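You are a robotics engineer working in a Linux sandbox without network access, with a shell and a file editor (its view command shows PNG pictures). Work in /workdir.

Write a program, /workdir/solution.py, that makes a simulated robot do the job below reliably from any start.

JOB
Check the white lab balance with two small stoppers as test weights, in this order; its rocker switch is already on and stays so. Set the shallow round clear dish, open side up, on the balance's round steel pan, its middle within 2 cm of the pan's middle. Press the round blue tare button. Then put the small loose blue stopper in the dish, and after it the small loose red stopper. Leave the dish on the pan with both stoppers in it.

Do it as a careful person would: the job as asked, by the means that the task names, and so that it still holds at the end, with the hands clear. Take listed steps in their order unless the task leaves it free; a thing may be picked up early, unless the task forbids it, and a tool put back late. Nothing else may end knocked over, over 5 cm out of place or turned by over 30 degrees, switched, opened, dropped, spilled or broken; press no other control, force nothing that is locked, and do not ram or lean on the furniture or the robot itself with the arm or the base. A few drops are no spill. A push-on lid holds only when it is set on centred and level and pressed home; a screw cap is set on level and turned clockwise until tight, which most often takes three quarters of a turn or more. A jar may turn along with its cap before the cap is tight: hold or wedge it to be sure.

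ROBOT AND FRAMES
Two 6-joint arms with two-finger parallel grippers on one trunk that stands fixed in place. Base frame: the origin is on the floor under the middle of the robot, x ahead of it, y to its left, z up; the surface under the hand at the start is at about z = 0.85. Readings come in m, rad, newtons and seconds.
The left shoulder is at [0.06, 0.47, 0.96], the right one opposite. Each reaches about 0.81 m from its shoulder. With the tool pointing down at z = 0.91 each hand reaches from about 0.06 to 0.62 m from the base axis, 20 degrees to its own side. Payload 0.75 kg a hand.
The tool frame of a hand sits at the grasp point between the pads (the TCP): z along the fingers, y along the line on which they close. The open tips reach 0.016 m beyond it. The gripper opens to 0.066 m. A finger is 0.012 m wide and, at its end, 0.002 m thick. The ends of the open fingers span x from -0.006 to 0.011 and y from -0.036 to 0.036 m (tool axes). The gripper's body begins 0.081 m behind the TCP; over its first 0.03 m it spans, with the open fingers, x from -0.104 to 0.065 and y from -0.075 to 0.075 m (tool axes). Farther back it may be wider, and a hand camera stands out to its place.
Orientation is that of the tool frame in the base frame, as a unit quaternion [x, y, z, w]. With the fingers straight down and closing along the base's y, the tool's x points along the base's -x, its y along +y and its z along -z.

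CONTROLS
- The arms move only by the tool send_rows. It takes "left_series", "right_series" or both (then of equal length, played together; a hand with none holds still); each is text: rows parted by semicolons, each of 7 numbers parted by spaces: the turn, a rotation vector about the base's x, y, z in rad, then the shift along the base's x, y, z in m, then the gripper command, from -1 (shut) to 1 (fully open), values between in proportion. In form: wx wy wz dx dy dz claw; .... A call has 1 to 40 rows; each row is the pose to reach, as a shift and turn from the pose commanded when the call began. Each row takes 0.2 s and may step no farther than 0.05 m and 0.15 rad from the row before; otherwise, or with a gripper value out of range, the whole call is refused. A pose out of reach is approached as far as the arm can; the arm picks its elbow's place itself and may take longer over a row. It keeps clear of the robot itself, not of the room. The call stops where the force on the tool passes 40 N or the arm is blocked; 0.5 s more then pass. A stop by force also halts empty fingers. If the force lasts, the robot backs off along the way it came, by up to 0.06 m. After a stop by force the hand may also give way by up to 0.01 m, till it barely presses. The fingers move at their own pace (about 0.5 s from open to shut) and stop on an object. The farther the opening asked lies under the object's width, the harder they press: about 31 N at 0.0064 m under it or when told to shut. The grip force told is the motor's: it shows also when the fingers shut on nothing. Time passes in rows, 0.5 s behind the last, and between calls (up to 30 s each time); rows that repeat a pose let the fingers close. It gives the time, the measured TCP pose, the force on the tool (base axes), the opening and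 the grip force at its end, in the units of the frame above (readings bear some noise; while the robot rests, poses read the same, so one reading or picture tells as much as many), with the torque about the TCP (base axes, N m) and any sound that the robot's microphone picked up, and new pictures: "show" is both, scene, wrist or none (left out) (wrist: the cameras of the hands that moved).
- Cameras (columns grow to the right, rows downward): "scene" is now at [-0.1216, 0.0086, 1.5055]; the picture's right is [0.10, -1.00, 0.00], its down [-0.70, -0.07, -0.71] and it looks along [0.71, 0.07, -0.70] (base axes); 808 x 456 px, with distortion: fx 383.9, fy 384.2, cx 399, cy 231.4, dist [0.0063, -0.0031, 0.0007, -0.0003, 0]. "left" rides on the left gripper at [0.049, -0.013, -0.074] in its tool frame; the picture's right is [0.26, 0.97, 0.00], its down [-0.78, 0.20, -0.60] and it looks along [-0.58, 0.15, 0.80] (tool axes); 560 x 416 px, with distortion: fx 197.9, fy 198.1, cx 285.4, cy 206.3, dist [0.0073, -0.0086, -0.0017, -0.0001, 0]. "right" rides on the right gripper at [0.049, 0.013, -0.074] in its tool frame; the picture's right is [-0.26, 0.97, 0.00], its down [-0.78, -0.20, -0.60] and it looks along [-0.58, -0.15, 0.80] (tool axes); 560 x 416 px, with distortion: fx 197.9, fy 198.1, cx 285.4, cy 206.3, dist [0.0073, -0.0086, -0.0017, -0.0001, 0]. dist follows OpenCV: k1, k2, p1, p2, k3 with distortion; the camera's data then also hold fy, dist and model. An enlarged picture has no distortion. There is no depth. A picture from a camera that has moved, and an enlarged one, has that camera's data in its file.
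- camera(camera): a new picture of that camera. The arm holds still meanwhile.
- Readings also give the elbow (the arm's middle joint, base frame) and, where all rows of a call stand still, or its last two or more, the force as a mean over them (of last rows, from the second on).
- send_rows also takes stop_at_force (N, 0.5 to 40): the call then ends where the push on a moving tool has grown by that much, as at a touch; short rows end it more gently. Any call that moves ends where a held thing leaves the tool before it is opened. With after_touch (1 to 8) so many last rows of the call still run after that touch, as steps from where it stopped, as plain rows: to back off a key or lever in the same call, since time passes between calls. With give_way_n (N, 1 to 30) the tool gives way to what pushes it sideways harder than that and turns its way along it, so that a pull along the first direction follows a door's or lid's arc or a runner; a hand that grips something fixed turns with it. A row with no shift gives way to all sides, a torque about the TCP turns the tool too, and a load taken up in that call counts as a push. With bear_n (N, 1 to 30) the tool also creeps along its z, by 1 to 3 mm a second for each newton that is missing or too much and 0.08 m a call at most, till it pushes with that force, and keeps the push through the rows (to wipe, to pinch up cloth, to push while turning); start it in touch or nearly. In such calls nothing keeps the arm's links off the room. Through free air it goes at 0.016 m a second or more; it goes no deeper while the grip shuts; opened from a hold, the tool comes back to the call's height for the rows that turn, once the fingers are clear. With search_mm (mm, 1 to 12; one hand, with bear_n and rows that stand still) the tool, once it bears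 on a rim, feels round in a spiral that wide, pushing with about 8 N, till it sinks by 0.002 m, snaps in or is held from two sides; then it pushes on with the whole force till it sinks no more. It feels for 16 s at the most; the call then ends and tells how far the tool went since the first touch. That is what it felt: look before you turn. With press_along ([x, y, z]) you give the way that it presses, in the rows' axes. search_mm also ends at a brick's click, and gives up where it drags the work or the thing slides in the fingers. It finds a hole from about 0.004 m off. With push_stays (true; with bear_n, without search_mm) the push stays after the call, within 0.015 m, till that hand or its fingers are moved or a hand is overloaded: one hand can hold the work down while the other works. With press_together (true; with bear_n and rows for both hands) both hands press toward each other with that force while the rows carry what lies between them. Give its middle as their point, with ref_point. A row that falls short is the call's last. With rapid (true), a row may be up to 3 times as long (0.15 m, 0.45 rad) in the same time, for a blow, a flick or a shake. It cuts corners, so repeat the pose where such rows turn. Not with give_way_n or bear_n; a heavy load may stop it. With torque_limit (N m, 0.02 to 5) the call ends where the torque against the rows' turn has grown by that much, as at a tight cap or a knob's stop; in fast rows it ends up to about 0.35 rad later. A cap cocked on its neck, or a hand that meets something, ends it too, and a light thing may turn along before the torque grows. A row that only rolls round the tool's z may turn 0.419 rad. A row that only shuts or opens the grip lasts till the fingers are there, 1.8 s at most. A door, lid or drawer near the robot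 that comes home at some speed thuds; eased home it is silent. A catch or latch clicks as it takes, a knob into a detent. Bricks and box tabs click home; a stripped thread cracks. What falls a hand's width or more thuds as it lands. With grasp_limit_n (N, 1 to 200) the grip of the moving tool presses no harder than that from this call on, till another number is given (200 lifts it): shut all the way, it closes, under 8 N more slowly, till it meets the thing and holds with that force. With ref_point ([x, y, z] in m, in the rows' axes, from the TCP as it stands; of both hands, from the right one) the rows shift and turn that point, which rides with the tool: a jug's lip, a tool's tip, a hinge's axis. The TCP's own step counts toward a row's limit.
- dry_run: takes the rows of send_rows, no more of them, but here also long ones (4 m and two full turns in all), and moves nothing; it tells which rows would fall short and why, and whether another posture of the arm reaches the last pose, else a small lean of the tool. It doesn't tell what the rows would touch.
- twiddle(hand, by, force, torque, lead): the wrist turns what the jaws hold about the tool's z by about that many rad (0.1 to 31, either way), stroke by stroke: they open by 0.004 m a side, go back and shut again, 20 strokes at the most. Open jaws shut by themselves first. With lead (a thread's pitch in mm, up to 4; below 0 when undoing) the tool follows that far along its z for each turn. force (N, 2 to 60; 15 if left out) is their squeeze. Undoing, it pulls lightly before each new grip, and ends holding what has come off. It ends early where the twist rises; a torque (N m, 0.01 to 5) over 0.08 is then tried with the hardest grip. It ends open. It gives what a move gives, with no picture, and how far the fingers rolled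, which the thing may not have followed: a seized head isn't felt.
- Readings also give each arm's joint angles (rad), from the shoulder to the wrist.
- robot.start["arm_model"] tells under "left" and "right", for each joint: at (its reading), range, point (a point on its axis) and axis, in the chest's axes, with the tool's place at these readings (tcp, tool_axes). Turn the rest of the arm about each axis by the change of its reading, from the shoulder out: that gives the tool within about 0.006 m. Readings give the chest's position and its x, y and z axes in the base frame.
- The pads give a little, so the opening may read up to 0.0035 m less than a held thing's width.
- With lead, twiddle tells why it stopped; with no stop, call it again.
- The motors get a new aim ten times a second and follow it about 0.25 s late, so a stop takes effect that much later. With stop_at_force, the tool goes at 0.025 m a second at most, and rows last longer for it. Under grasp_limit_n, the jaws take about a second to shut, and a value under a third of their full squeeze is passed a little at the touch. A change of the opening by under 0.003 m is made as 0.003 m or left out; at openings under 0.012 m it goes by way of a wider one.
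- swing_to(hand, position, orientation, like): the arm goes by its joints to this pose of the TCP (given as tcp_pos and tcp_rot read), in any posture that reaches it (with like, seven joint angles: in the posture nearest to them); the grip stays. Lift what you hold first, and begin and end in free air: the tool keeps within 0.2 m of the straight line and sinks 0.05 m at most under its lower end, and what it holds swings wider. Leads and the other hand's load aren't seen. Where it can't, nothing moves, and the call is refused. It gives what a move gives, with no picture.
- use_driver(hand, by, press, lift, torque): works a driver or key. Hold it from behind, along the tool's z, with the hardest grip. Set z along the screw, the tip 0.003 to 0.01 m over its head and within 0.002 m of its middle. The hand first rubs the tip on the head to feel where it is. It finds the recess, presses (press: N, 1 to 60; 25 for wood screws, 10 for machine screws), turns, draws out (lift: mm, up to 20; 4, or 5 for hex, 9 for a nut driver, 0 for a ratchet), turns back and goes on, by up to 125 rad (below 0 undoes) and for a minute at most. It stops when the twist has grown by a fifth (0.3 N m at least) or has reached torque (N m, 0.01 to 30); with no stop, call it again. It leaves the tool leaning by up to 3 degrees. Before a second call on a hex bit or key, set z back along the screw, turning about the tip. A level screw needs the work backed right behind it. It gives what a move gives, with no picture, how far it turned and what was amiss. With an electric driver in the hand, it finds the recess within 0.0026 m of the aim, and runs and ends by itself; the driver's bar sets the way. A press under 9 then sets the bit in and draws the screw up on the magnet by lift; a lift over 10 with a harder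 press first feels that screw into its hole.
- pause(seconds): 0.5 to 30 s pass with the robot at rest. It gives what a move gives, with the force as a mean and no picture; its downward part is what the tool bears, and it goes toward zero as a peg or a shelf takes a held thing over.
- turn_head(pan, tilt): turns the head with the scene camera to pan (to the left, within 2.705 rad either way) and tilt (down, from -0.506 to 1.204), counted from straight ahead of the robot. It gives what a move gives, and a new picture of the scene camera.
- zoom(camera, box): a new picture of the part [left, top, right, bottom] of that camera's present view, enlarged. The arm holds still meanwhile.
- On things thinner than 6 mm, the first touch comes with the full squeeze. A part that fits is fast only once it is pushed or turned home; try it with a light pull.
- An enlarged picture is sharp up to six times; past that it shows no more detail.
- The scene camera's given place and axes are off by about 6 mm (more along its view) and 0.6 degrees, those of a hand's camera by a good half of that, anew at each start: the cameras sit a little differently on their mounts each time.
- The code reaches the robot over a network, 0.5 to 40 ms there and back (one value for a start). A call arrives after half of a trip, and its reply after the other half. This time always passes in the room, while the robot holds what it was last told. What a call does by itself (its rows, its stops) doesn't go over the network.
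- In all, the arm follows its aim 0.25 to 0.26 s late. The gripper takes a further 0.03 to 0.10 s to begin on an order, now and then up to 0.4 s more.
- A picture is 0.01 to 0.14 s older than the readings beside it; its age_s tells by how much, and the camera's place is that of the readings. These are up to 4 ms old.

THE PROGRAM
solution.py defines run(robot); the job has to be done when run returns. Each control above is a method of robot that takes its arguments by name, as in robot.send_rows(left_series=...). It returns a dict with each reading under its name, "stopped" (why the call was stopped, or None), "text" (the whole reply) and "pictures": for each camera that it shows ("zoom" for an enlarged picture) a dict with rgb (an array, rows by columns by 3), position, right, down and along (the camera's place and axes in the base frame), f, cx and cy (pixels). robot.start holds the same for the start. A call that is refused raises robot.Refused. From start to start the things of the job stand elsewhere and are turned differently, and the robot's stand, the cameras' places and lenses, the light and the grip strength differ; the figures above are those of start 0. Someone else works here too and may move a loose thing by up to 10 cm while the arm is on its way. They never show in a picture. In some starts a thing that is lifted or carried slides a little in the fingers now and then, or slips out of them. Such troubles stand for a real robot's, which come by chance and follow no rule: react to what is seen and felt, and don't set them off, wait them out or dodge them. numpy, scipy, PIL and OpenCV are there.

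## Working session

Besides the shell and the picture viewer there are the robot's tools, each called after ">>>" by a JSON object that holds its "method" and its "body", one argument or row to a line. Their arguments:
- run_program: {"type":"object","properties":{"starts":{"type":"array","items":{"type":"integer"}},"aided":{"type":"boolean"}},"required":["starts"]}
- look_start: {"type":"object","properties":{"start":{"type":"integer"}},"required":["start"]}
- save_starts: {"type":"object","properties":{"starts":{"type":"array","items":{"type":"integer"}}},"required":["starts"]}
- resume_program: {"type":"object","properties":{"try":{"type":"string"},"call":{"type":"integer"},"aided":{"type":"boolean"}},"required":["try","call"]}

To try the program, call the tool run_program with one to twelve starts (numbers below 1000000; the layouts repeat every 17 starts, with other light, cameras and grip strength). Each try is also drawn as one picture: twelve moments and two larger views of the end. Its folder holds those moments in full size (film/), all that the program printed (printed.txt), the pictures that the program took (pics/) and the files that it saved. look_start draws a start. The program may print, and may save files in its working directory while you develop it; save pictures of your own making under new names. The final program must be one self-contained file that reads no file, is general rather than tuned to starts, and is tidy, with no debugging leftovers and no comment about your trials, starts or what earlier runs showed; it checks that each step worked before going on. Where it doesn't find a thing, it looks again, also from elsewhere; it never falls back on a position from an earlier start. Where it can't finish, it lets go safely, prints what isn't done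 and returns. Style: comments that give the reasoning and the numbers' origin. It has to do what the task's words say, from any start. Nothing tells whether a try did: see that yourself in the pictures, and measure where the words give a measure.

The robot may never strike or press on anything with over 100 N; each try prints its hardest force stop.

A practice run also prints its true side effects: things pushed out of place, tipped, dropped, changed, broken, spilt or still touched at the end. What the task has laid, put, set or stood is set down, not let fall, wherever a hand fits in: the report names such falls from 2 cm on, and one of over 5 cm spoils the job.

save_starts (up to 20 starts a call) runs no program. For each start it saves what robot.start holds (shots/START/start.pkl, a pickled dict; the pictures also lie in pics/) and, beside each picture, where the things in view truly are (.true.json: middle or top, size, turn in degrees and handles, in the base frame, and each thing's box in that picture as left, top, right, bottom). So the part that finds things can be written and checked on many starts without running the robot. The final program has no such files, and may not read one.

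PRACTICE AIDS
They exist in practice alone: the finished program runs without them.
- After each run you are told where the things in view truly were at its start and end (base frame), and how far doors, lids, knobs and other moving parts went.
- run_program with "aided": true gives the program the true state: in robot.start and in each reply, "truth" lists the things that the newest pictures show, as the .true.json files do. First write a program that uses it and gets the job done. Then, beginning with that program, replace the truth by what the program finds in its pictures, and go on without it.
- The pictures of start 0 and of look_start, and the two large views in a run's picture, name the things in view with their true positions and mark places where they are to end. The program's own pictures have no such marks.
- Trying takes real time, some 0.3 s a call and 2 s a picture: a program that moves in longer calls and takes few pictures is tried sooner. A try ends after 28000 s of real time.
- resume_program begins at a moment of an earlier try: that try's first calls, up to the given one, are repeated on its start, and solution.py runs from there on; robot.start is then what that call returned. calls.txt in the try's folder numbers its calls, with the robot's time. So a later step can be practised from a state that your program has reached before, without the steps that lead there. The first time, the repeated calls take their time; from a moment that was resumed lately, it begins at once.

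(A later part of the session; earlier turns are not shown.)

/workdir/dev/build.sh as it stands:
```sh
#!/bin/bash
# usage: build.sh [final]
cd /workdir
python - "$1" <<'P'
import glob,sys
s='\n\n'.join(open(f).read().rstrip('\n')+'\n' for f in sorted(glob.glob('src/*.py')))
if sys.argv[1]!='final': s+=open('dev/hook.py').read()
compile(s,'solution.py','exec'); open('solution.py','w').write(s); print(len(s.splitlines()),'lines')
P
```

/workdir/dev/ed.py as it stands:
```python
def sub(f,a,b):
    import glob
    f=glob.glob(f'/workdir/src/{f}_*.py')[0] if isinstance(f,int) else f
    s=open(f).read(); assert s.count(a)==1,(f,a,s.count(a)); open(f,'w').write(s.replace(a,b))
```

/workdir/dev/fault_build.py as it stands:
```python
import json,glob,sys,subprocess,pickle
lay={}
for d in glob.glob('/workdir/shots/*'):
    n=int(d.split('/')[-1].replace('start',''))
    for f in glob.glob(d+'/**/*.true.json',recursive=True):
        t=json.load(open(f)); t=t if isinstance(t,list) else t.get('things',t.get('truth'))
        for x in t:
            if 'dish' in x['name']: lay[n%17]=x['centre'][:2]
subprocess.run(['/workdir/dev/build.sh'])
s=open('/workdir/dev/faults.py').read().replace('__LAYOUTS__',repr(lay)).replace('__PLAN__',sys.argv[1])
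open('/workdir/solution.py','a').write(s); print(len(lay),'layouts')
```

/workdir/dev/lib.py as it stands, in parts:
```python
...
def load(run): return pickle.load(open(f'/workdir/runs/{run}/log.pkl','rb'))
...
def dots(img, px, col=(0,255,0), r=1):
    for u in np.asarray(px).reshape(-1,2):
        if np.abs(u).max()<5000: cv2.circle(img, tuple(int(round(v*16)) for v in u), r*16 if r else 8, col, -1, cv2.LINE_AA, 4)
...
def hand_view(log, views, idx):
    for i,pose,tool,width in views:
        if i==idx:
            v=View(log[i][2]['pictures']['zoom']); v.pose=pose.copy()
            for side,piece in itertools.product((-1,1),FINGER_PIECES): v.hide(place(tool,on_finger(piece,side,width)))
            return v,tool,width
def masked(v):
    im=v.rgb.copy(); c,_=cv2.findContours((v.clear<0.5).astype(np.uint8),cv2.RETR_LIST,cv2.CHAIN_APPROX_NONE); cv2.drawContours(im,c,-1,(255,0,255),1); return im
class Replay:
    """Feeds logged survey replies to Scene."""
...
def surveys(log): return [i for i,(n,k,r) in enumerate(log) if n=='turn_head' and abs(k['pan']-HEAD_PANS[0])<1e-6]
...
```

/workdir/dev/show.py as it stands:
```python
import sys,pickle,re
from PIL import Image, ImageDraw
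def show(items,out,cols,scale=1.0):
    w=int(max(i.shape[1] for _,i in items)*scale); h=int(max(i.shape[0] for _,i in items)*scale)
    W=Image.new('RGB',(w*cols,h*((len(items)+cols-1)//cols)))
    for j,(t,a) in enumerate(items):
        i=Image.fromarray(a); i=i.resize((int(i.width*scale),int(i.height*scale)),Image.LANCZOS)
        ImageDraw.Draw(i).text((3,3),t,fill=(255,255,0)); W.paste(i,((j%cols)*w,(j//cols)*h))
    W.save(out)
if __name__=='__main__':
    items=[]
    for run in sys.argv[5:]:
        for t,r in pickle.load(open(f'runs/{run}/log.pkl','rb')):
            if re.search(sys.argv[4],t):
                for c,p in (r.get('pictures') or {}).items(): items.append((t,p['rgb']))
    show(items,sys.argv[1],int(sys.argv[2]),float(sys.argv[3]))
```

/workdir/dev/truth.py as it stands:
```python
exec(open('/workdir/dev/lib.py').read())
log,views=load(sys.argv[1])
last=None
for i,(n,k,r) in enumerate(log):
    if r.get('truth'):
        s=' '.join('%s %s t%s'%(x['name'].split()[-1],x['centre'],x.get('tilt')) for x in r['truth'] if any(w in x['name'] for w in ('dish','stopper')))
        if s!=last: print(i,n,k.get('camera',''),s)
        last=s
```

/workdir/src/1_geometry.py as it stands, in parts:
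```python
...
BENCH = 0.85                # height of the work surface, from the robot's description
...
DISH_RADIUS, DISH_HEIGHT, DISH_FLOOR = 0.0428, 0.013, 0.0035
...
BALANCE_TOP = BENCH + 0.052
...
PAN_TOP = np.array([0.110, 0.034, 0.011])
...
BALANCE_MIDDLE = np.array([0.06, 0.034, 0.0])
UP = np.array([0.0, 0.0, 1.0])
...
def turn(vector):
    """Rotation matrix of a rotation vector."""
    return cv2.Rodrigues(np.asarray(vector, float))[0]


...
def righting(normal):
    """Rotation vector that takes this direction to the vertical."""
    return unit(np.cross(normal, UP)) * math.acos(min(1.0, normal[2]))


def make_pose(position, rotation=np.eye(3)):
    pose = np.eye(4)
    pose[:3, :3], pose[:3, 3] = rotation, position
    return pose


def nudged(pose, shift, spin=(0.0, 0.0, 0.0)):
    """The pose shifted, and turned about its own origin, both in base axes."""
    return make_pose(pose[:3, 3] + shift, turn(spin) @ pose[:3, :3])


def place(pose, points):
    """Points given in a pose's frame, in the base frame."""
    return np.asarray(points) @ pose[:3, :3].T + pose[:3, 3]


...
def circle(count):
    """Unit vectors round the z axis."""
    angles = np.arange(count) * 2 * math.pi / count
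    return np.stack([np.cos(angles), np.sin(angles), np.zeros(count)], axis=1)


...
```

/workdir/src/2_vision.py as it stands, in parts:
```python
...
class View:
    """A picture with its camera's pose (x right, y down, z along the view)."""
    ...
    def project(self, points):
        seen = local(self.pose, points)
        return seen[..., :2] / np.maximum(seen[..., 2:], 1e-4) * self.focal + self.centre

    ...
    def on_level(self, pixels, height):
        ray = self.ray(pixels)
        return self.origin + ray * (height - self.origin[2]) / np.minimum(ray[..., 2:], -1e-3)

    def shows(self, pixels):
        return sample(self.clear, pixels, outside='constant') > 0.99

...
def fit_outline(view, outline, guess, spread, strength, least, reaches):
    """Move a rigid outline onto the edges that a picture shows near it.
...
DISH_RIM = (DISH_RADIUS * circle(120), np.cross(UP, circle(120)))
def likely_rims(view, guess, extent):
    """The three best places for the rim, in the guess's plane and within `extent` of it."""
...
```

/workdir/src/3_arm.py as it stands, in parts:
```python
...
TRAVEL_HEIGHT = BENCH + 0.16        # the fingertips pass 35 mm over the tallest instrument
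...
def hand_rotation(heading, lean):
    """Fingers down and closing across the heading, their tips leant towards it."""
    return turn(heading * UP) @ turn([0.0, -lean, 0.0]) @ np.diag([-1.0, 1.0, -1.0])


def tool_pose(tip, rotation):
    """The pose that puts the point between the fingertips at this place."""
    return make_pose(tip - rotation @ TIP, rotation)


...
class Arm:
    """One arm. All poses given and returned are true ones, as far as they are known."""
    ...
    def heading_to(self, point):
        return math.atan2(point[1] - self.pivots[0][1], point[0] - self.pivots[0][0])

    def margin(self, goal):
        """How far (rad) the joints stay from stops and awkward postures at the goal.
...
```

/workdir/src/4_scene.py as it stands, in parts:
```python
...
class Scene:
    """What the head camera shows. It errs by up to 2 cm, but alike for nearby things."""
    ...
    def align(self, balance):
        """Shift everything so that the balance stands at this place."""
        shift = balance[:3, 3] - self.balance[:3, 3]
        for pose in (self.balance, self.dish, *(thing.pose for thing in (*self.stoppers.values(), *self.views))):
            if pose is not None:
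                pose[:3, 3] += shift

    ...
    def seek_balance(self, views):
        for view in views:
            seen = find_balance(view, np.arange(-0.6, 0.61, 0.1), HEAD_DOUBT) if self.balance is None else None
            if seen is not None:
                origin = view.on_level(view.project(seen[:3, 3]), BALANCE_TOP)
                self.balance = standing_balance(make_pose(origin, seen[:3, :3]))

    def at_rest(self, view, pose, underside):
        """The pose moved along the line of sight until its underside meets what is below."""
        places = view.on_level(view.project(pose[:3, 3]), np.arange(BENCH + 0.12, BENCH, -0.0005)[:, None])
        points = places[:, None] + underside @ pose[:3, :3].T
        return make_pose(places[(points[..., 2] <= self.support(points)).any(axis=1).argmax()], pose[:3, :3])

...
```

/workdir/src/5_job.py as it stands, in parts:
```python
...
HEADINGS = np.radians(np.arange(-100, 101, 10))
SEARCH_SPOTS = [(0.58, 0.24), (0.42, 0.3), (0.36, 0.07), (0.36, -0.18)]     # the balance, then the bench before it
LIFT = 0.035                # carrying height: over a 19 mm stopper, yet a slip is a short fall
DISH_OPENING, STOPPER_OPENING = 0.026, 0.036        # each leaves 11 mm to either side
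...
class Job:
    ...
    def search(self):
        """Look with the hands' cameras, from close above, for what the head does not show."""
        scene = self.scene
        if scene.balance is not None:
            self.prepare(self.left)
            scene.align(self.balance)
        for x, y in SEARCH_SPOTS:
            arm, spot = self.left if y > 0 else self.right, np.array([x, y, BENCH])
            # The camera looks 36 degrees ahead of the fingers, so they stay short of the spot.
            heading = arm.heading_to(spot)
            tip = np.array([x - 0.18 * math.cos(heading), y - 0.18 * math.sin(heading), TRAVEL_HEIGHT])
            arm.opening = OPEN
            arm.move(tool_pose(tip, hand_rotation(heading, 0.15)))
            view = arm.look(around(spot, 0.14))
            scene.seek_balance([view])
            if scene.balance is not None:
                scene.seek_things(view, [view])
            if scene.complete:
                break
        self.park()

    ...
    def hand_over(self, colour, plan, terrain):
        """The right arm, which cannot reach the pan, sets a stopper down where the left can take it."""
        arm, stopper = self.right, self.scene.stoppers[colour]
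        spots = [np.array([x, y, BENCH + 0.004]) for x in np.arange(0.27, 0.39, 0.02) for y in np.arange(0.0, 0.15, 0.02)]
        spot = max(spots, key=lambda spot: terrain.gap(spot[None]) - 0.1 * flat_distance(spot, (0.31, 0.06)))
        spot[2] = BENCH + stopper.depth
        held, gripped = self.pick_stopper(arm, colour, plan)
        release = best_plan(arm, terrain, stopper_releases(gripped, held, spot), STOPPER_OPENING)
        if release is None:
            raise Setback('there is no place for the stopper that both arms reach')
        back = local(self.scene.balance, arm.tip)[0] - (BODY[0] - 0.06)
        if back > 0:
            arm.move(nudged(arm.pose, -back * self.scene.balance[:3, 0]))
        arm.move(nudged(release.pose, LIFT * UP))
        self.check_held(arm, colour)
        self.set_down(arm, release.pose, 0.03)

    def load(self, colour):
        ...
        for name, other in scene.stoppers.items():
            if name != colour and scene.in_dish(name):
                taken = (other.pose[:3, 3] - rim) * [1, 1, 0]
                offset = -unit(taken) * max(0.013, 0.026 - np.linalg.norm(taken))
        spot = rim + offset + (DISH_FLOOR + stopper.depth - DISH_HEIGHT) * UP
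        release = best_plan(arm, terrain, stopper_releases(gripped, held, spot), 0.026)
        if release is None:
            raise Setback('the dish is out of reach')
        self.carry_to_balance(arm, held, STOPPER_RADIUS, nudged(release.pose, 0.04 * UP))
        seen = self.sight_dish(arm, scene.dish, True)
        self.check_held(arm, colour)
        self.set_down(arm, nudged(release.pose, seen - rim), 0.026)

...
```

```bash
cd /workdir && cat > /tmp/t1.py <<'P'
exec(open('/workdir/dev/lib.py').read())
log,views=load('011_start6')
v,tool,w=hand_view(log,views,21)
bal=make_pose([0.5117,0.2202,BALANCE_TOP])
middle=place(bal,BALANCE_MIDDLE)+(PAN_TOP[2]+DISH_HEIGHT)*UP
im=masked(v)
spread=[0.01]*3+[0.02]*2+[0.001]
for nm,gs,ext in (('level',[make_pose(middle)],0.13),('bench',[make_pose(v.on_level(v.size/2,BENCH+DISH_HEIGHT))],0.3),('slant',[make_pose(middle, turn(slant * axis)) for slant in (0.12, 0.24, 0.36) for axis in circle(8)],0.15)):
  for g in gs:
    for st in likely_rims(v,g,ext):
        p,sh=fit_outline(v,DISH_RIM,st,spread,line_strength,0.06,(5,3,2,2))
        if sh>0.45: print(nm,st[:3,3],p[:3,3],p[:3,2],round(sh,2))
        if sh>0.6: dots(im,v.project(place(p,DISH_RIM[0])))
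show([('a',im)],'/tmp/a.png',1,1.5)
P
python /tmp/t1.py
```

```text
level [0.5907 0.2612 0.926 ] [0.5595 0.269  0.9534] [0.0094 0.0001 1.    ] 0.72
level [0.5907 0.2562 0.926 ] [0.5601 0.2686 0.9528] [0.013  0.0038 0.9999] 0.71
level [0.5927 0.2652 0.926 ] [0.5601 0.269  0.953 ] [ 0.0076 -0.0012  1.    ] 0.73
slant [0.5897 0.2671 0.9276] [0.5778 0.2691 0.9373] [ 0.0142 -0.1082  0.994 ] 0.54
slant [0.5897 0.2621 0.927 ] [0.5759 0.2692 0.9387] [ 0.0164 -0.1056  0.9943] 0.55
slant [0.5927 0.2701 0.9279] [0.5777 0.2691 0.9374] [ 0.0151 -0.1085  0.994 ] 0.55
slant [0.5867 0.2652 0.9257] [0.5726 0.2681 0.9388] [ 0.081  -0.0788  0.9936] 0.61
slant [0.5897 0.2682 0.9257] [0.5728 0.2679 0.9385] [ 0.0829 -0.0761  0.9936] 0.63
slant [0.5877 0.2612 0.9252] [0.5734 0.2678 0.938 ] [ 0.0827 -0.0785  0.9935] 0.6
slant [0.5866 0.2602 0.9242] [0.568  0.2654 0.9418] [0.1086 0.0062 0.9941] 0.62
slant [0.5896 0.2632 0.9238] [0.57   0.2651 0.9398] [0.1107 0.0001 0.9939] 0.64
slant [0.5876 0.2562 0.9241] [0.5694 0.2647 0.9404] [0.1129 0.0105 0.9936] 0.64
slant [0.5886 0.2561 0.9244] [0.5715 0.2619 0.9397] [0.0906 0.0706 0.9934] 0.58
slant [0.5896 0.2521 0.9246] [0.5734 0.261  0.9378] [0.093  0.0745 0.9929] 0.57
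slant [0.5907 0.2542 0.926 ] [0.5705 0.2614 0.9437] [0.0175 0.1064 0.9942] 0.56
slant [0.5927 0.2582 0.9255] [0.5699 0.2617 0.9441] [0.0173 0.1028 0.9946] 0.55
slant [0.5926 0.2543 0.9278] [0.5602 0.2667 0.9557] [-0.0596  0.0736  0.9955] 0.66
slant [0.5936 0.2593 0.9274] [0.5543 0.2694 0.9613] [-0.069   0.0579  0.9959] 0.73
slant [0.5966 0.2643 0.9273] [0.5576 0.2686 0.9584] [-0.0667  0.0562  0.9962] 0.69
slant [0.5935 0.2632 0.9286] [0.5573 0.2705 0.9593] [-0.0925  0.0016  0.9957] 0.7
slant [0.5925 0.2592 0.9285] [0.5537 0.2709 0.9625] [-0.0928  0.0128  0.9956] 0.75
slant [0.5955 0.2672 0.9289] [0.5648 0.2701 0.9534] [-0.102  -0.0176  0.9946] 0.61
slant [0.5926 0.2681 0.929 ] [0.5758 0.2699 0.9426] [-0.0682 -0.0873  0.9938] 0.53
slant [0.5916 0.2641 0.9285] [0.5744 0.2699 0.9436] [-0.0661 -0.0847  0.9942] 0.55
slant [0.5926 0.2571 0.928 ] [0.5696 0.2702 0.9473] [-0.0609 -0.0773  0.9952] 0.57
slant [0.5877 0.2717 0.9303] [0.5893 0.2718 0.9286] [ 0.0025 -0.2179  0.976 ] 0.46
slant [0.5887 0.2756 0.9312] [0.5897 0.2715 0.9282] [ 0.0014 -0.217   0.9762] 0.49
slant [0.5827 0.2682 0.9265] [0.5845 0.2674 0.9253] [ 0.1508 -0.1445  0.9779] 0.53
slant [0.5824 0.2602 0.9234] [0.5808 0.2606 0.9259] [0.2104 0.0009 0.9776] 0.48
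slant [0.5863 0.2592 0.9224] [0.5811 0.2604 0.9256] [0.211  0.0024 0.9775] 0.48
slant [0.5853 0.2632 0.9227] [0.5828 0.2604 0.924 ] [ 0.2116 -0.0031  0.9773] 0.47
slant [0.5875 0.253  0.9235] [0.5889 0.252  0.9216] [0.1603 0.138  0.9774] 0.48
slant [0.5885 0.249  0.924 ] [0.589  0.2519 0.9215] [0.1612 0.1375 0.9773] 0.47
slant [0.5917 0.2513 0.9267] [0.5837 0.2519 0.9333] [0.0072 0.2242 0.9745] 0.47
slant [0.594  0.2602 0.9315] [0.5742 0.2702 0.9501] [-0.2262 -0.0141  0.974 ] 0.51
slant [0.5922 0.2697 0.9322] [0.5839 0.272  0.9396] [-0.1567 -0.1642  0.9739] 0.48
slant [0.5922 0.2647 0.9314] [0.5838 0.2719 0.9395] [-0.1557 -0.1638  0.9741] 0.51
slant [0.5931 0.2736 0.9331] [0.5833 0.2722 0.9401] [-0.1564 -0.1642  0.9739] 0.48
slant [0.5914 0.2729 0.9362] [0.585  0.2751 0.9424] [-0.241  -0.2433  0.9395] 0.47
slant [0.5915 0.268  0.935 ] [0.5839 0.2752 0.9432] [-0.2391 -0.2434  0.94  ] 0.47
```

View /tmp/a.png

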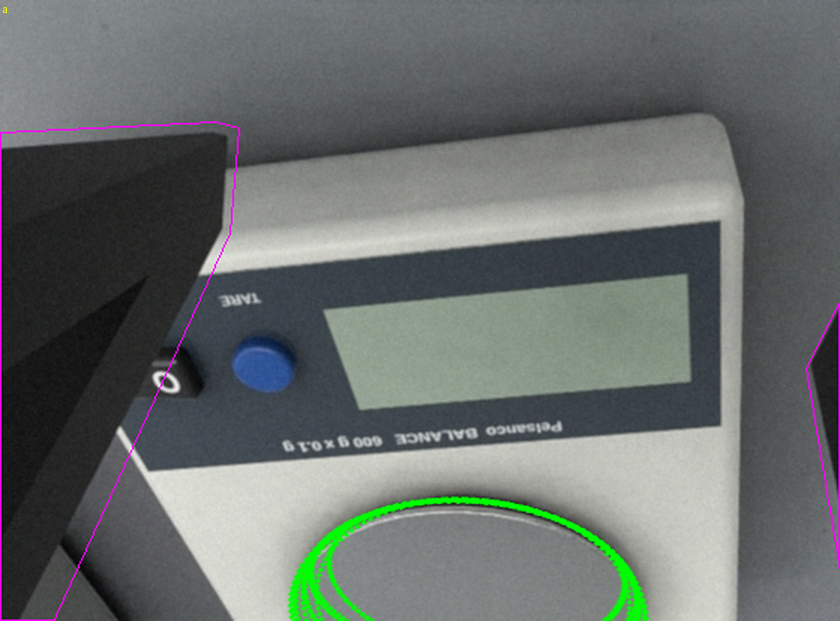

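```bash
cd /workdir && python - <<'P'
exec(open('dev/ed.py').read())
sub(4, """            if seen is not None:
                slant = -righting(seen[:3, 2])
                pose = make_pose(seen[:3, 3], turn(slant * (np.linalg.norm(slant) > 0.06)))
                self.dish = self.at_rest(view, pose, underside)
""", """            if seen is None or view.shows(view.project(place(seen, DISH_RIM[0]))).mean() < 0.7:
                continue
            slant = -righting(seen[:3, 2])
            pose = make_pose(seen[:3, 3], turn(slant * (np.linalg.norm(slant) > 0.06)))
            resting = self.at_rest(view, pose, underside)
            # The pan is round too, but a third wider: taken for the dish, it would hang in the air.
            distances = np.linalg.norm(np.array([seen[:3, 3], resting[:3, 3]]) - view.origin, axis=1)
            if np.ptp(distances) < 0.07 * distances[1]:
                self.dish = resting
""")
sub(5, """SEARCH_SPOTS = [(0.58, 0.24), (0.42, 0.3), (0.36, 0.07), (0.36, -0.18)]     # the balance, then the bench before it
""", """# Views of 28 cm across that together cover the bench within the arms' reach.
SEARCH_SPOTS = [(0.58, 0.24, BALANCE_TOP + 0.02), (0.38, 0.3, BENCH), (0.36, 0.07, BENCH), (0.36, -0.18, BENCH)]
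""")
sub(5, """        for x, y in SEARCH_SPOTS:
            arm, spot = self.left if y > 0 else self.right, np.array([x, y, BENCH])
""", """        for spot in np.array(SEARCH_SPOTS):
            arm = self.left if spot[1] > 0 else self.right
""")
sub(5, """            tip = np.array([x - 0.18 * math.cos(heading), y - 0.18 * math.sin(heading), TRAVEL_HEIGHT])
""", """            tip = np.r_[spot[:2] - 0.18 * turn(heading * UP)[:2, 0], TRAVEL_HEIGHT]
""")
sub(5, "nudged(release.pose, 0.04 * UP))\n        seen", "nudged(release.pose, LIFT * UP))\n        seen")
P
cat > /tmp/t2.py <<'P'
exec(open('/workdir/dev/lib.py').read())
# how far do true dish fits wander, over all logged surveys?
orig=Scene.at_rest; out=[]
def ar(s,view,pose,under):
    r=orig(s,view,pose,under)
    if len(under)>1:
        d=np.linalg.norm(np.array([pose[:3,3],r[:3,3]])-view.origin,axis=1); out.append(round(np.ptp(d)/d[1],3))
    return r
Scene.at_rest=ar
for run in ('010_start15','010_start0','011_start9','011_start2','009_start13'):
    log,views=load(run); out.clear()
    for i in surveys(log)[:3]: s=Scene(Replay(log,i)); assert s.complete
    print(run,out)
class R: pass
log,views=load('011_start6'); r=R(); r.start=log[0][2]
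for spot in np.array(SEARCH_SPOTS):
    arm=Arm(r,'left' if spot[1]>0 else 'right'); h=arm.heading_to(spot)
    print(spot, arm.margin(tool_pose(np.r_[spot[:2]-0.18*turn(h*UP)[:2,0],TRAVEL_HEIGHT],hand_rotation(h,0.15))))
P
python /tmp/t2.py; python dev/fault_build.py "{
3:[('blind',0,'dish',0),('blind',1,'dish',0),('blind',1,'red',0),('abort',2,'g[0]>0.55',0.9),('blind',3,'blue',0)],
8:[('blind',0,'red',0),('drop',1,'g[0]>0.55',0.35),('drop',3,'g[0]>0.55',0.8)],
11:[('drop',1,'g[0]>0.55',0.5),('drop',3,'g[0]>0.55',0.3),('drop',5,'g[0]>0.55',0.25)],
13:[('drop',1,'g[0]>0.55',0.2),('drop',3,'g[0]>0.55',1.0),('drop',4,'g[0]>0.55',0.75)]}"
```

```text
010_start15 [np.float64(0.015), np.float64(0.01), np.float64(0.01)]
010_start0 [np.float64(0.012), np.float64(0.005), np.float64(0.004)]
011_start9 [np.float64(0.005), np.float64(0.006), np.float64(0.0)]
011_start2 [np.float64(0.001), np.float64(0.013), np.float64(0.009)]
009_start13 [np.float64(0.003), np.float64(0.009), np.float64(0.006)]
[0.58  0.24  0.922] 0.8169055070137937
[0.38 0.3  0.85] 0.7125020860800696
[0.36 0.07 0.85] 0.8378344967577372
[ 0.36 -0.18  0.85] 0.7921354181488843
1390 lines
17 layouts
```

>>> {"method": "run_program", "body": {
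  "starts": [3,8,11,13],
  "aided": true
}}

```text
start 3: the program ran to its end; ended at 213 s after 166 calls; force stops 0; side effects: none; picture: runs/012_start3/film.png
truly, at the start (base frame, m): petri dish middle [0.301, 0.052, 0.857], turned 77.0 degrees; balance pan top [0.62, 0.26, 0.913], turned -90.0 degrees; balance tare button middle [0.51, 0.226, 0.904], slid to -0.0 (shut 0.0, open 0.002); spare stopper middle [0.438, -0.092, 0.859], turned 5.0 degrees; spare stopper middle [0.435, 0.232, 0.859], turned -172.0 degrees; glass thermometer middle [0.41, -0.005, 0.854], turned 0.0 degrees; hotplate stir dial middle [0.488, -0.055, 0.9], turned to 0.0 degrees (shut 0.0, open 180.0); hotplate heat dial middle [0.488, 0.035, 0.9], turned to 270.0 degrees (shut 270.0, open 0.0); block heater power switch middle [0.477, -0.184, 0.878], turned to -9.0 degrees (shut -9.0, open 9.0); balance power switch middle [0.51, 0.195, 0.903], turned to 9.0 degrees (shut -9.0, open 9.0); block heater timer button middle [0.477, -0.228, 0.878], slid to -0.0 (shut 0.0, open 0.002); block heater temperature dial middle [0.468, -0.308, 0.883], turned to 0.0 degrees (shut 0.0, open 110.0); lab balance middle [0.585, 0.26, 0.878], turned -90.0 degrees; hotplate middle [0.63, -0.01, 0.9], turned -90.0 degrees; block heater middle [0.57, -0.25, 0.91], turned -90.0 degrees; balance pan middle [0.62, 0.26, 0.907], turned -90.0 degrees
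truly, at the end (base frame, m): petri dish middle [0.624, 0.259, 0.92], turned 114.0 degrees; balance pan top [0.62, 0.26, 0.913], turned -90.0 degrees; balance tare button middle [0.51, 0.226, 0.904], slid to -0.0 (shut 0.0, open 0.002); spare stopper middle [0.638, 0.254, 0.926], turned 114.0 degrees; spare stopper middle [0.61, 0.262, 0.926], turned -151.0 degrees; colorimeter filter dial middle [0.514, -0.516, 0.921], turned to 0.0 degrees (shut 0.0, open 110.0); colorimeter read button middle [0.51, -0.461, 0.912], slid to -0.0 (shut 0.0, open 0.002); colorimeter zero button middle [0.51, -0.423, 0.912], slid to -0.0 (shut 0.0, open 0.002); colorimeter power switch middle [0.478, -0.52, 0.881], turned to -9.0 degrees (shut -9.0, open 9.0); block heater temperature dial middle [0.468, -0.308, 0.883], turned to 0.0 degrees (shut 0.0, open 110.0); vortex mixer mode dial middle [0.477, -0.648, 0.883], turned to 50.0 degrees (shut 0.0, open 100.0); colorimeter lid middle [0.619, -0.435, 0.96], turned to -0.0 degrees (shut 0.0, open 100.0); cream colorimeter middle [0.575, -0.475, 0.88], turned -90.0 degrees; vortex mixer cup middle [0.577, -0.675, 0.951], slid to -0.0 (shut 0.0, open 0.003); vortex mixer speed dial middle [0.477, -0.703, 0.883], turned to 0.0 degrees (shut 0.0, open 140.0); block heater timer button middle [0.477, -0.228, 0.878], slid to -0.0 (shut 0.0, open 0.002)
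truly, parts that move: balance tare button slides from 0 (shut) to 2 (open) mm: -0 at the start, -0 to 2.5 on the way, -0 at the end; hotplate stir dial turns from 0 (shut) to 180 (open) degrees: 0 at the start, 0 to 0 on the way, 0 at the end; hotplate heat dial turns from 270 (shut) to 0 (open) degrees: 270 at the start, 270 to 270 on the way, 270 at the end; block heater power switch turns from -9 (shut) to 9 (open) degrees: -9 at the start, -9 to -9 on the way, -9 at the end; balance power switch turns from -9 (shut) to 9 (open) degrees: 9 at the start, 9 to 9 on the way, 9 at the end; block heater timer button slides from 0 (shut) to 2 (open) mm: -0 at the start, -0 to -0 on the way, -0 at the end; block heater temperature dial turns from 0 (shut) to 110 (open) degrees: 0 at the start, 0 to 0 on the way, 0 at the end; colorimeter zero button slides from 0 (shut) to 2 (open) mm: -0 at the start, -0 to -0 on the way, -0 at the end
faults [('blind', 0, 'dish', 0), ('blind', 1, 'dish', 0), ('blind', 1, 'red', 0), ('abort', 2, 'g[0]>0.55', 0.9), ('blind', 3, 'blue', 0)]
Done.

start 8: the program ran to its end; ended at 253 s after 214 calls; force stops 0; side effects: petri dish tipped; petri dish was dropped, not set down; petri dish was let fall 7 cm into its place; picture: runs/012_start8/film.png
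truly, at the start (base frame, m): petri dish middle [0.368, 0.147, 0.857], turned -1.0 degrees; balance pan top [0.62, 0.26, 0.913], turned -90.0 degrees; balance tare button middle [0.51, 0.226, 0.904], slid to -0.0 (shut 0.0, open 0.002); spare stopper middle [0.259, 0.013, 0.859], turned 149.0 degrees; spare stopper middle [0.405, 0.306, 0.859], turned 76.0 degrees; glass thermometer middle [0.41, -0.005, 0.854], turned 0.0 degrees; hotplate stir dial middle [0.488, -0.055, 0.9], turned to 0.0 degrees (shut 0.0, open 180.0); hotplate heat dial middle [0.488, 0.035, 0.9], turned to 270.0 degrees (shut 270.0, open 0.0); balance power switch middle [0.51, 0.195, 0.903], turned to 9.0 degrees (shut -9.0, open 9.0); block heater power switch middle [0.478, -0.184, 0.878], turned to -9.0 degrees (shut -9.0, open 9.0); lab balance middle [0.585, 0.26, 0.878], turned -90.0 degrees; balance pan middle [0.62, 0.26, 0.907], turned -90.0 degrees; block heater timer button middle [0.477, -0.228, 0.878], slid to -0.0 (shut 0.0, open 0.002); hotplate middle [0.63, -0.01, 0.9], turned -90.0 degrees; block heater temperature dial middle [0.468, -0.308, 0.883], turned to 0.0 degrees (shut 0.0, open 110.0); block heater middle [0.57, -0.25, 0.91], turned -90.0 degrees
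truly, at the end (base frame, m): petri dish middle [0.442, 0.257, 0.883], turned 21.0 degrees; balance pan top [0.62, 0.26, 0.913], turned -90.0 degrees; balance tare button middle [0.51, 0.226, 0.904], slid to -0.0 (shut 0.0, open 0.002); spare stopper middle [0.259, 0.013, 0.859], turned 149.0 degrees; spare stopper middle [0.405, 0.306, 0.859], turned 76.0 degrees; colorimeter filter dial middle [0.514, -0.516, 0.921], turned to 0.0 degrees (shut 0.0, open 110.0); colorimeter read button middle [0.51, -0.461, 0.912], slid to -0.0 (shut 0.0, open 0.002); colorimeter zero button middle [0.51, -0.423, 0.912], slid to -0.0 (shut 0.0, open 0.002); colorimeter power switch middle [0.479, -0.52, 0.881], turned to -9.0 degrees (shut -9.0, open 9.0); block heater temperature dial middle [0.468, -0.308, 0.883], turned to 0.0 degrees (shut 0.0, open 110.0); vortex mixer mode dial middle [0.478, -0.647, 0.883], turned to 50.0 degrees (shut 0.0, open 100.0); colorimeter lid middle [0.619, -0.435, 0.96], turned to -0.0 degrees (shut 0.0, open 100.0); cream colorimeter middle [0.575, -0.475, 0.88], turned -90.0 degrees; vortex mixer speed dial middle [0.478, -0.702, 0.883], turned to 0.0 degrees (shut 0.0, open 140.0); vortex mixer cup middle [0.577, -0.675, 0.951], slid to -0.0 (shut 0.0, open 0.003); balance power switch middle [0.51, 0.195, 0.903], turned to 9.0 degrees (shut -9.0, open 9.0)
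truly, parts that move: balance tare button slides from 0 (shut) to 2 (open) mm: -0 at the start, -0 to -0 on the way, -0 at the end; hotplate stir dial turns from 0 (shut) to 180 (open) degrees: 0 at the start, 0 to 0 on the way, 0 at the end; hotplate heat dial turns from 270 (shut) to 0 (open) degrees: 270 at the start, 270 to 270 on the way, 270 at the end; balance power switch turns from -9 (shut) to 9 (open) degrees: 9 at the start, 9 to 9 on the way, 9 at the end; block heater power switch turns from -9 (shut) to 9 (open) degrees: -9 at the start, -9 to -9 on the way, -9 at the end; block heater timer button slides from 0 (shut) to 2 (open) mm: -0 at the start, -0 to -0 on the way, -0 at the end; block heater temperature dial turns from 0 (shut) to 110 (open) degrees: 0 at the start, 0 to 0 on the way, 0 at the end; colorimeter zero button slides from 0 (shut) to 2 (open) mm: -0 at the start, -0 to -0 on the way, -0 at the end
faults [('blind', 0, 'red', 0), ('drop', 1, 'g[0]>0.55', 0.35), ('drop', 3, 'g[0]>0.55', 0.8)]
Setback: injected drop
Setback: the dish is not where it was
Setback: the dish is not where it was
Setback: the dish is not where it was
Setback: the dish is not where it was
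Setback: the dish is not where it was
Setback: the dish is not where it was
Setback: the dish is not where it was
Setback: the dish is not where it was
Setback: the dish is not where it was
Setback: the dish is not where it was
Setback: the dish is not where it was
Setback: the dish is not where it was
Setback: the dish is not where it was
Setback: the dish is not where it was
Setback: the dish is not where it was
Setback: the dish is not where it was
Setback: the dish is not where it was
Setback: the dish is not where it was
Setback: the dish is not where it was
Not done: dish on the pan, tare, blue stopper in the dish, red stopper in the dish

start 11: the program ran to its end; ended at 209 s after 162 calls; force stops 0; side effects: none; picture: runs/012_start11/film.png
truly, at the start (base frame, m): petri dish middle [0.274, 0.042, 0.857], turned 90.0 degrees; balance pan top [0.62, 0.26, 0.913], turned -90.0 degrees; balance tare button middle [0.51, 0.226, 0.904], slid to -0.0 (shut 0.0, open 0.002); spare stopper middle [0.269, -0.114, 0.859], turned 13.0 degrees; spare stopper middle [0.311, 0.239, 0.859], turned 20.0 degrees; glass thermometer middle [0.41, -0.005, 0.854], turned 0.0 degrees; hotplate stir dial middle [0.488, -0.055, 0.9], turned to 0.0 degrees (shut 0.0, open 180.0); hotplate heat dial middle [0.488, 0.035, 0.9], turned to 270.0 degrees (shut 270.0, open 0.0); balance power switch middle [0.51, 0.195, 0.903], turned to 9.0 degrees (shut -9.0, open 9.0); lab balance middle [0.585, 0.26, 0.878], turned -90.0 degrees; balance pan middle [0.62, 0.26, 0.907], turned -90.0 degrees; block heater power switch middle [0.478, -0.184, 0.878], turned to -9.0 degrees (shut -9.0, open 9.0); block heater timer button middle [0.477, -0.228, 0.878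], slid to -0.0 (shut 0.0, open 0.002); block heater temperature dial middle [0.468, -0.308, 0.883], turned to 0.0 degrees (shut 0.0, open 110.0); hotplate middle [0.63, -0.01, 0.9], turned -90.0 degrees; block heater middle [0.57, -0.25, 0.91], turned -90.0 degrees
truly, at the end (base frame, m): petri dish middle [0.621, 0.259, 0.92], turned 119.0 degrees; balance pan top [0.62, 0.26, 0.913], turned -90.0 degrees; balance tare button middle [0.51, 0.226, 0.904], slid to -0.0 (shut 0.0, open 0.002); spare stopper middle [0.636, 0.255, 0.926], turned 25.0 degrees; spare stopper middle [0.598, 0.265, 0.924], turned 66.0 degrees; colorimeter filter dial middle [0.514, -0.516, 0.921], turned to 0.0 degrees (shut 0.0, open 110.0); colorimeter read button middle [0.51, -0.461, 0.912], slid to -0.0 (shut 0.0, open 0.002); colorimeter zero button middle [0.51, -0.423, 0.912], slid to -0.0 (shut 0.0, open 0.002); colorimeter power switch middle [0.479, -0.52, 0.881], turned to -9.0 degrees (shut -9.0, open 9.0); block heater temperature dial middle [0.468, -0.308, 0.883], turned to 0.0 degrees (shut 0.0, open 110.0); vortex mixer mode dial middle [0.478, -0.647, 0.883], turned to 50.0 degrees (shut 0.0, open 100.0); colorimeter lid middle [0.619, -0.435, 0.96], turned to -0.0 degrees (shut 0.0, open 100.0); cream colorimeter middle [0.575, -0.475, 0.88], turned -90.0 degrees; vortex mixer speed dial middle [0.478, -0.702, 0.883], turned to 0.0 degrees (shut 0.0, open 140.0); vortex mixer cup middle [0.577, -0.675, 0.951], slid to -0.0 (shut 0.0, open 0.003); block heater timer button middle [0.477, -0.228, 0.878], slid to -0.0 (shut 0.0, open 0.002)
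truly, parts that move: balance tare button slides from 0 (shut) to 2 (open) mm: -0 at the start, -0 to 2.5 on the way, -0 at the end; hotplate stir dial turns from 0 (shut) to 180 (open) degrees: 0 at the start, 0 to 0 on the way, 0 at the end; hotplate heat dial turns from 270 (shut) to 0 (open) degrees: 270 at the start, 270 to 270 on the way, 270 at the end; balance power switch turns from -9 (shut) to 9 (open) degrees: 9 at the start, 9 to 9 on the way, 9 at the end; block heater power switch turns from -9 (shut) to 9 (open) degrees: -9 at the start, -9 to -9 on the way, -9 at the end; block heater timer button slides from 0 (shut) to 2 (open) mm: -0 at the start, -0 to -0 on the way, -0 at the end; block heater temperature dial turns from 0 (shut) to 110 (open) degrees: 0 at the start, 0 to 0 on the way, 0 at the end; colorimeter filter dial turns from 0 (shut) to 110 (open) degrees: 0 at the start, 0 to 0 on the way, 0 at the end
faults [('drop', 1, 'g[0]>0.55', 0.5), ('drop', 3, 'g[0]>0.55', 0.3), ('drop', 5, 'g[0]>0.55', 0.25)]
Setback: injected drop
Setback: injected drop
Setback: injected drop
Done.

start 13: the program ran to its end; ended at 188 s after 142 calls; force stops 0; side effects: none; picture: runs/012_start13/film.png
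truly, at the start (base frame, m): petri dish middle [0.32, 0.016, 0.857], turned -175.0 degrees; balance pan top [0.62, 0.26, 0.913], turned -90.0 degrees; balance tare button middle [0.51, 0.226, 0.904], slid to -0.0 (shut 0.0, open 0.002); spare stopper middle [0.304, -0.117, 0.859], turned -161.0 degrees; spare stopper middle [0.294, 0.276, 0.859], turned 57.0 degrees; glass thermometer middle [0.41, -0.005, 0.854], turned 0.0 degrees; hotplate stir dial middle [0.488, -0.055, 0.9], turned to 0.0 degrees (shut 0.0, open 180.0); hotplate heat dial middle [0.488, 0.035, 0.9], turned to 270.0 degrees (shut 270.0, open 0.0); block heater power switch middle [0.478, -0.184, 0.878], turned to -9.0 degrees (shut -9.0, open 9.0); block heater timer button middle [0.477, -0.228, 0.878], slid to -0.0 (shut 0.0, open 0.002); balance power switch middle [0.51, 0.195, 0.903], turned to 9.0 degrees (shut -9.0, open 9.0); block heater temperature dial middle [0.468, -0.308, 0.883], turned to 0.0 degrees (shut 0.0, open 110.0); hotplate middle [0.63, -0.01, 0.9], turned -90.0 degrees; block heater middle [0.57, -0.25, 0.91], turned -90.0 degrees; lab balance middle [0.585, 0.26, 0.878], turned -90.0 degrees; balance pan middle [0.62, 0.26, 0.907], turned -90.0 degrees
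truly, at the end (base frame, m): petri dish middle [0.618, 0.256, 0.92], turned -125.0 degrees; balance pan top [0.62, 0.26, 0.913], turned -90.0 degrees; balance tare button middle [0.51, 0.226, 0.904], slid to -0.0 (shut 0.0, open 0.002); spare stopper middle [0.638, 0.248, 0.926], turned -111.0 degrees; spare stopper middle [0.604, 0.262, 0.926], turned -95.0 degrees; colorimeter filter dial middle [0.514, -0.516, 0.921], turned to 0.0 degrees (shut 0.0, open 110.0); colorimeter read button middle [0.51, -0.461, 0.912], slid to -0.0 (shut 0.0, open 0.002); colorimeter zero button middle [0.51, -0.423, 0.912], slid to -0.0 (shut 0.0, open 0.002); colorimeter power switch middle [0.479, -0.52, 0.881], turned to -9.0 degrees (shut -9.0, open 9.0); block heater temperature dial middle [0.468, -0.308, 0.883], turned to 0.0 degrees (shut 0.0, open 110.0); vortex mixer mode dial middle [0.478, -0.647, 0.883], turned to 50.0 degrees (shut 0.0, open 100.0); colorimeter lid middle [0.619, -0.435, 0.96], turned to -0.0 degrees (shut 0.0, open 100.0); cream colorimeter middle [0.575, -0.475, 0.88], turned -90.0 degrees; vortex mixer speed dial middle [0.478, -0.702, 0.883], turned to 0.0 degrees (shut 0.0, open 140.0); vortex mixer cup middle [0.577, -0.675, 0.951], slid to -0.0 (shut 0.0, open 0.003); block heater timer button middle [0.477, -0.228, 0.878], slid to -0.0 (shut 0.0, open 0.002)
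truly, parts that move: balance tare button slides from 0 (shut) to 2 (open) mm: -0 at the start, -0 to 2.5 on the way, -0 at the end; hotplate stir dial turns from 0 (shut) to 180 (open) degrees: 0 at the start, 0 to 0 on the way, 0 at the end; hotplate heat dial turns from 270 (shut) to 0 (open) degrees: 270 at the start, 270 to 270 on the way, 270 at the end; block heater power switch turns from -9 (shut) to 9 (open) degrees: -9 at the start, -9 to -9 on the way, -9 at the end; block heater timer button slides from 0 (shut) to 2 (open) mm: -0 at the start, -0 to -0 on the way, -0 at the end; balance power switch turns from -9 (shut) to 9 (open) degrees: 9 at the start, 9 to 9 on the way, 9 at the end; block heater temperature dial turns from 0 (shut) to 110 (open) degrees: 0 at the start, 0 to 0 on the way, 0 at the end; colorimeter filter dial turns from 0 (shut) to 110 (open) degrees: 0 at the start, 0 to 0 on the way, 0 at the end
faults [('drop', 1, 'g[0]>0.55', 0.2), ('drop', 3, 'g[0]>0.55', 1.0), ('drop', 4, 'g[0]>0.55', 0.75)]
Setback: injected drop
Setback: injected drop
Setback: injected drop
Done.
```

```bash
cd /workdir && grep -E 'FAULT|SETBACK|survey|best_plan' runs/012_start8/notes.txt | sed -E 's/ +/ /g; s/array//g' | cut -c1-150 | head -20; python dev/truth.py 012_start8 | cut -c1-80 | tail -4;  python - <<'P'
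exec(open('/workdir/dev/lib.py').read())
log,views=load('012_start8')
print([(i,n,k.get('camera','')) for i,(n,k,r) in enumerate(log) if n in('zoom',) and 38<i<62])
P
grep -E 'FAULT' runs/012_start3/notes.txt
```

```text
[24 22s] FAULT found by hand red
[25 24s] survey bal [0.5169 0.2298] dish [0.371 0.1461 0.8625] {'blue': (([0.2607, 0.0072, 0.863 ]), 0.11, False), 'red': (([0.4136, 0.308 , 0.863 ]),
[25 24s] best_plan left gap 0.05 heading -40 lean 30 margin 0.04
[40 45s] FAULT drop [0.481 0.304 0.958]
[40 45s] place_dish SETBACK injected drop
[46 50s] survey bal [0.5147 0.2328] dish [0.4392 0.2592 0.896 ] {'blue': (([0.2585, 0.0104, 0.863 ]), 0.12, False), 'red': (([0.4064, 0.3132, 0.863 ])
[46 50s] best_plan left gap 0.016 heading 11 lean 36 margin 0.36
[51 57s] sight_dish SETBACK the dish is not where it was
[51 57s] close_in SETBACK the dish is not where it was
[51 57s] place_dish SETBACK the dish is not where it was
[57 63s] survey bal [0.5208 0.235 ] dish [0.4453 0.2612 0.896 ] {'blue': (([0.2646, 0.0124, 0.863 ]), 0.1, False), 'red': (([0.4125, 0.3152, 0.863 ]),
[57 63s] best_plan left gap 0.016 heading 10 lean 36 margin 0.33
[60 68s] sight_dish SETBACK the dish is not where it was
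[60 68s] close_in SETBACK the dish is not where it was
[60 68s] place_dish SETBACK the dish is not where it was
[66 74s] survey bal [0.5208 0.235 ] dish [0.4453 0.2611 0.896 ] {'blue': (([0.2647, 0.0124, 0.863 ]), 0.09, False), 'red': (([0.4125, 0.3151, 0.863 ])
[66 74s] best_plan left gap 0.016 heading 10 lean 36 margin 0.33
[69 79s] sight_dish SETBACK the dish is not where it was
[69 79s] close_in SETBACK the dish is not where it was
[69 79s] place_dish SETBACK the dish is not where it was
35 send_rows  dish [0.377, 0.257, 0.896] t1 stopper [0.259, 0.013, 0.859] t0 sto
36 send_rows  dish [0.379, 0.258, 0.959] t1 stopper [0.259, 0.013, 0.859] t0 sto
37 send_rows  dish [0.462, 0.258, 0.959] t1 stopper [0.259, 0.013, 0.859] t0 sto
38 send_rows  dish [0.442, 0.257, 0.883] t40 stopper [0.259, 0.013, 0.859] t0 st
[(43, 'zoom', 'scene'), (44, 'zoom', 'scene'), (45, 'zoom', 'scene'), (48, 'zoom', 'left'), (50, 'zoom', 'left'), (54, 'zoom', 'scene'), (55, 'zoom', 'scene'), (56, 'zoom', 'scene'), (59, 'zoom', 'left')]
[26 27s] FAULT found by hand dish
[62 71s] FAULT found by hand dish
[91 103s] FAULT found by hand red
```

View /workdir/runs/012_start8/film.png

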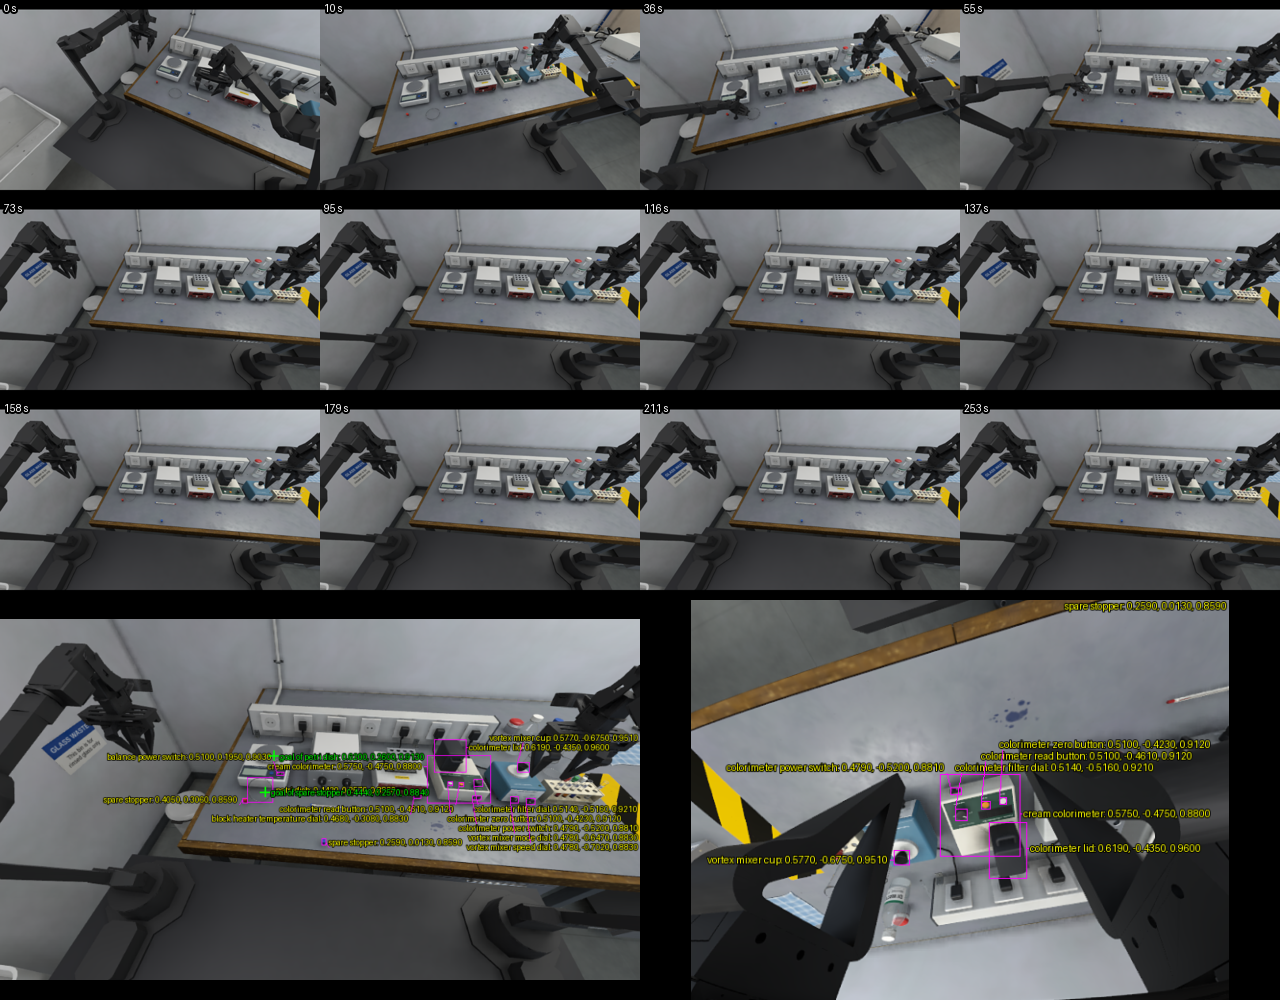

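```bash
cd /workdir && cat > /tmp/t3.py <<'P'
exec(open('/workdir/dev/lib.py').read())
log,views=load('012_start8')
i=[i for i in surveys(log) if i>40][1]
s=Scene(Replay(log,i)); print(s.dish, np.degrees(np.arccos(s.dish[2,2])))
v=View(log[i+3][2]['pictures']['zoom']); im0=v.rgb.copy(); dots(im0,v.project(place(s.dish,DISH_RIM[0][::4])))
s.align(make_pose([0.5208,0.235,BALANCE_TOP]))
h,tool,w=hand_view(log,views,59); im=masked(h); dots(im,h.project(place(s.dish,DISH_RIM[0][::3])))
print(h.origin, s.dish[:3,3])
show([('head',im0),('hand',im)],'/tmp/a.png',2,1.1)
P
python /tmp/t3.py
```

```text
[[ 0.9583 -0.0361 -0.2835  0.4491]
 [-0.0361  0.9687 -0.2456  0.273 ]
 [ 0.2835  0.2456  0.927   0.896 ]
 [ 0.      0.      0.      1.    ]] 22.030480430316146
[0.3146 0.2874 1.0202] [0.4454 0.2612 0.896 ]
```

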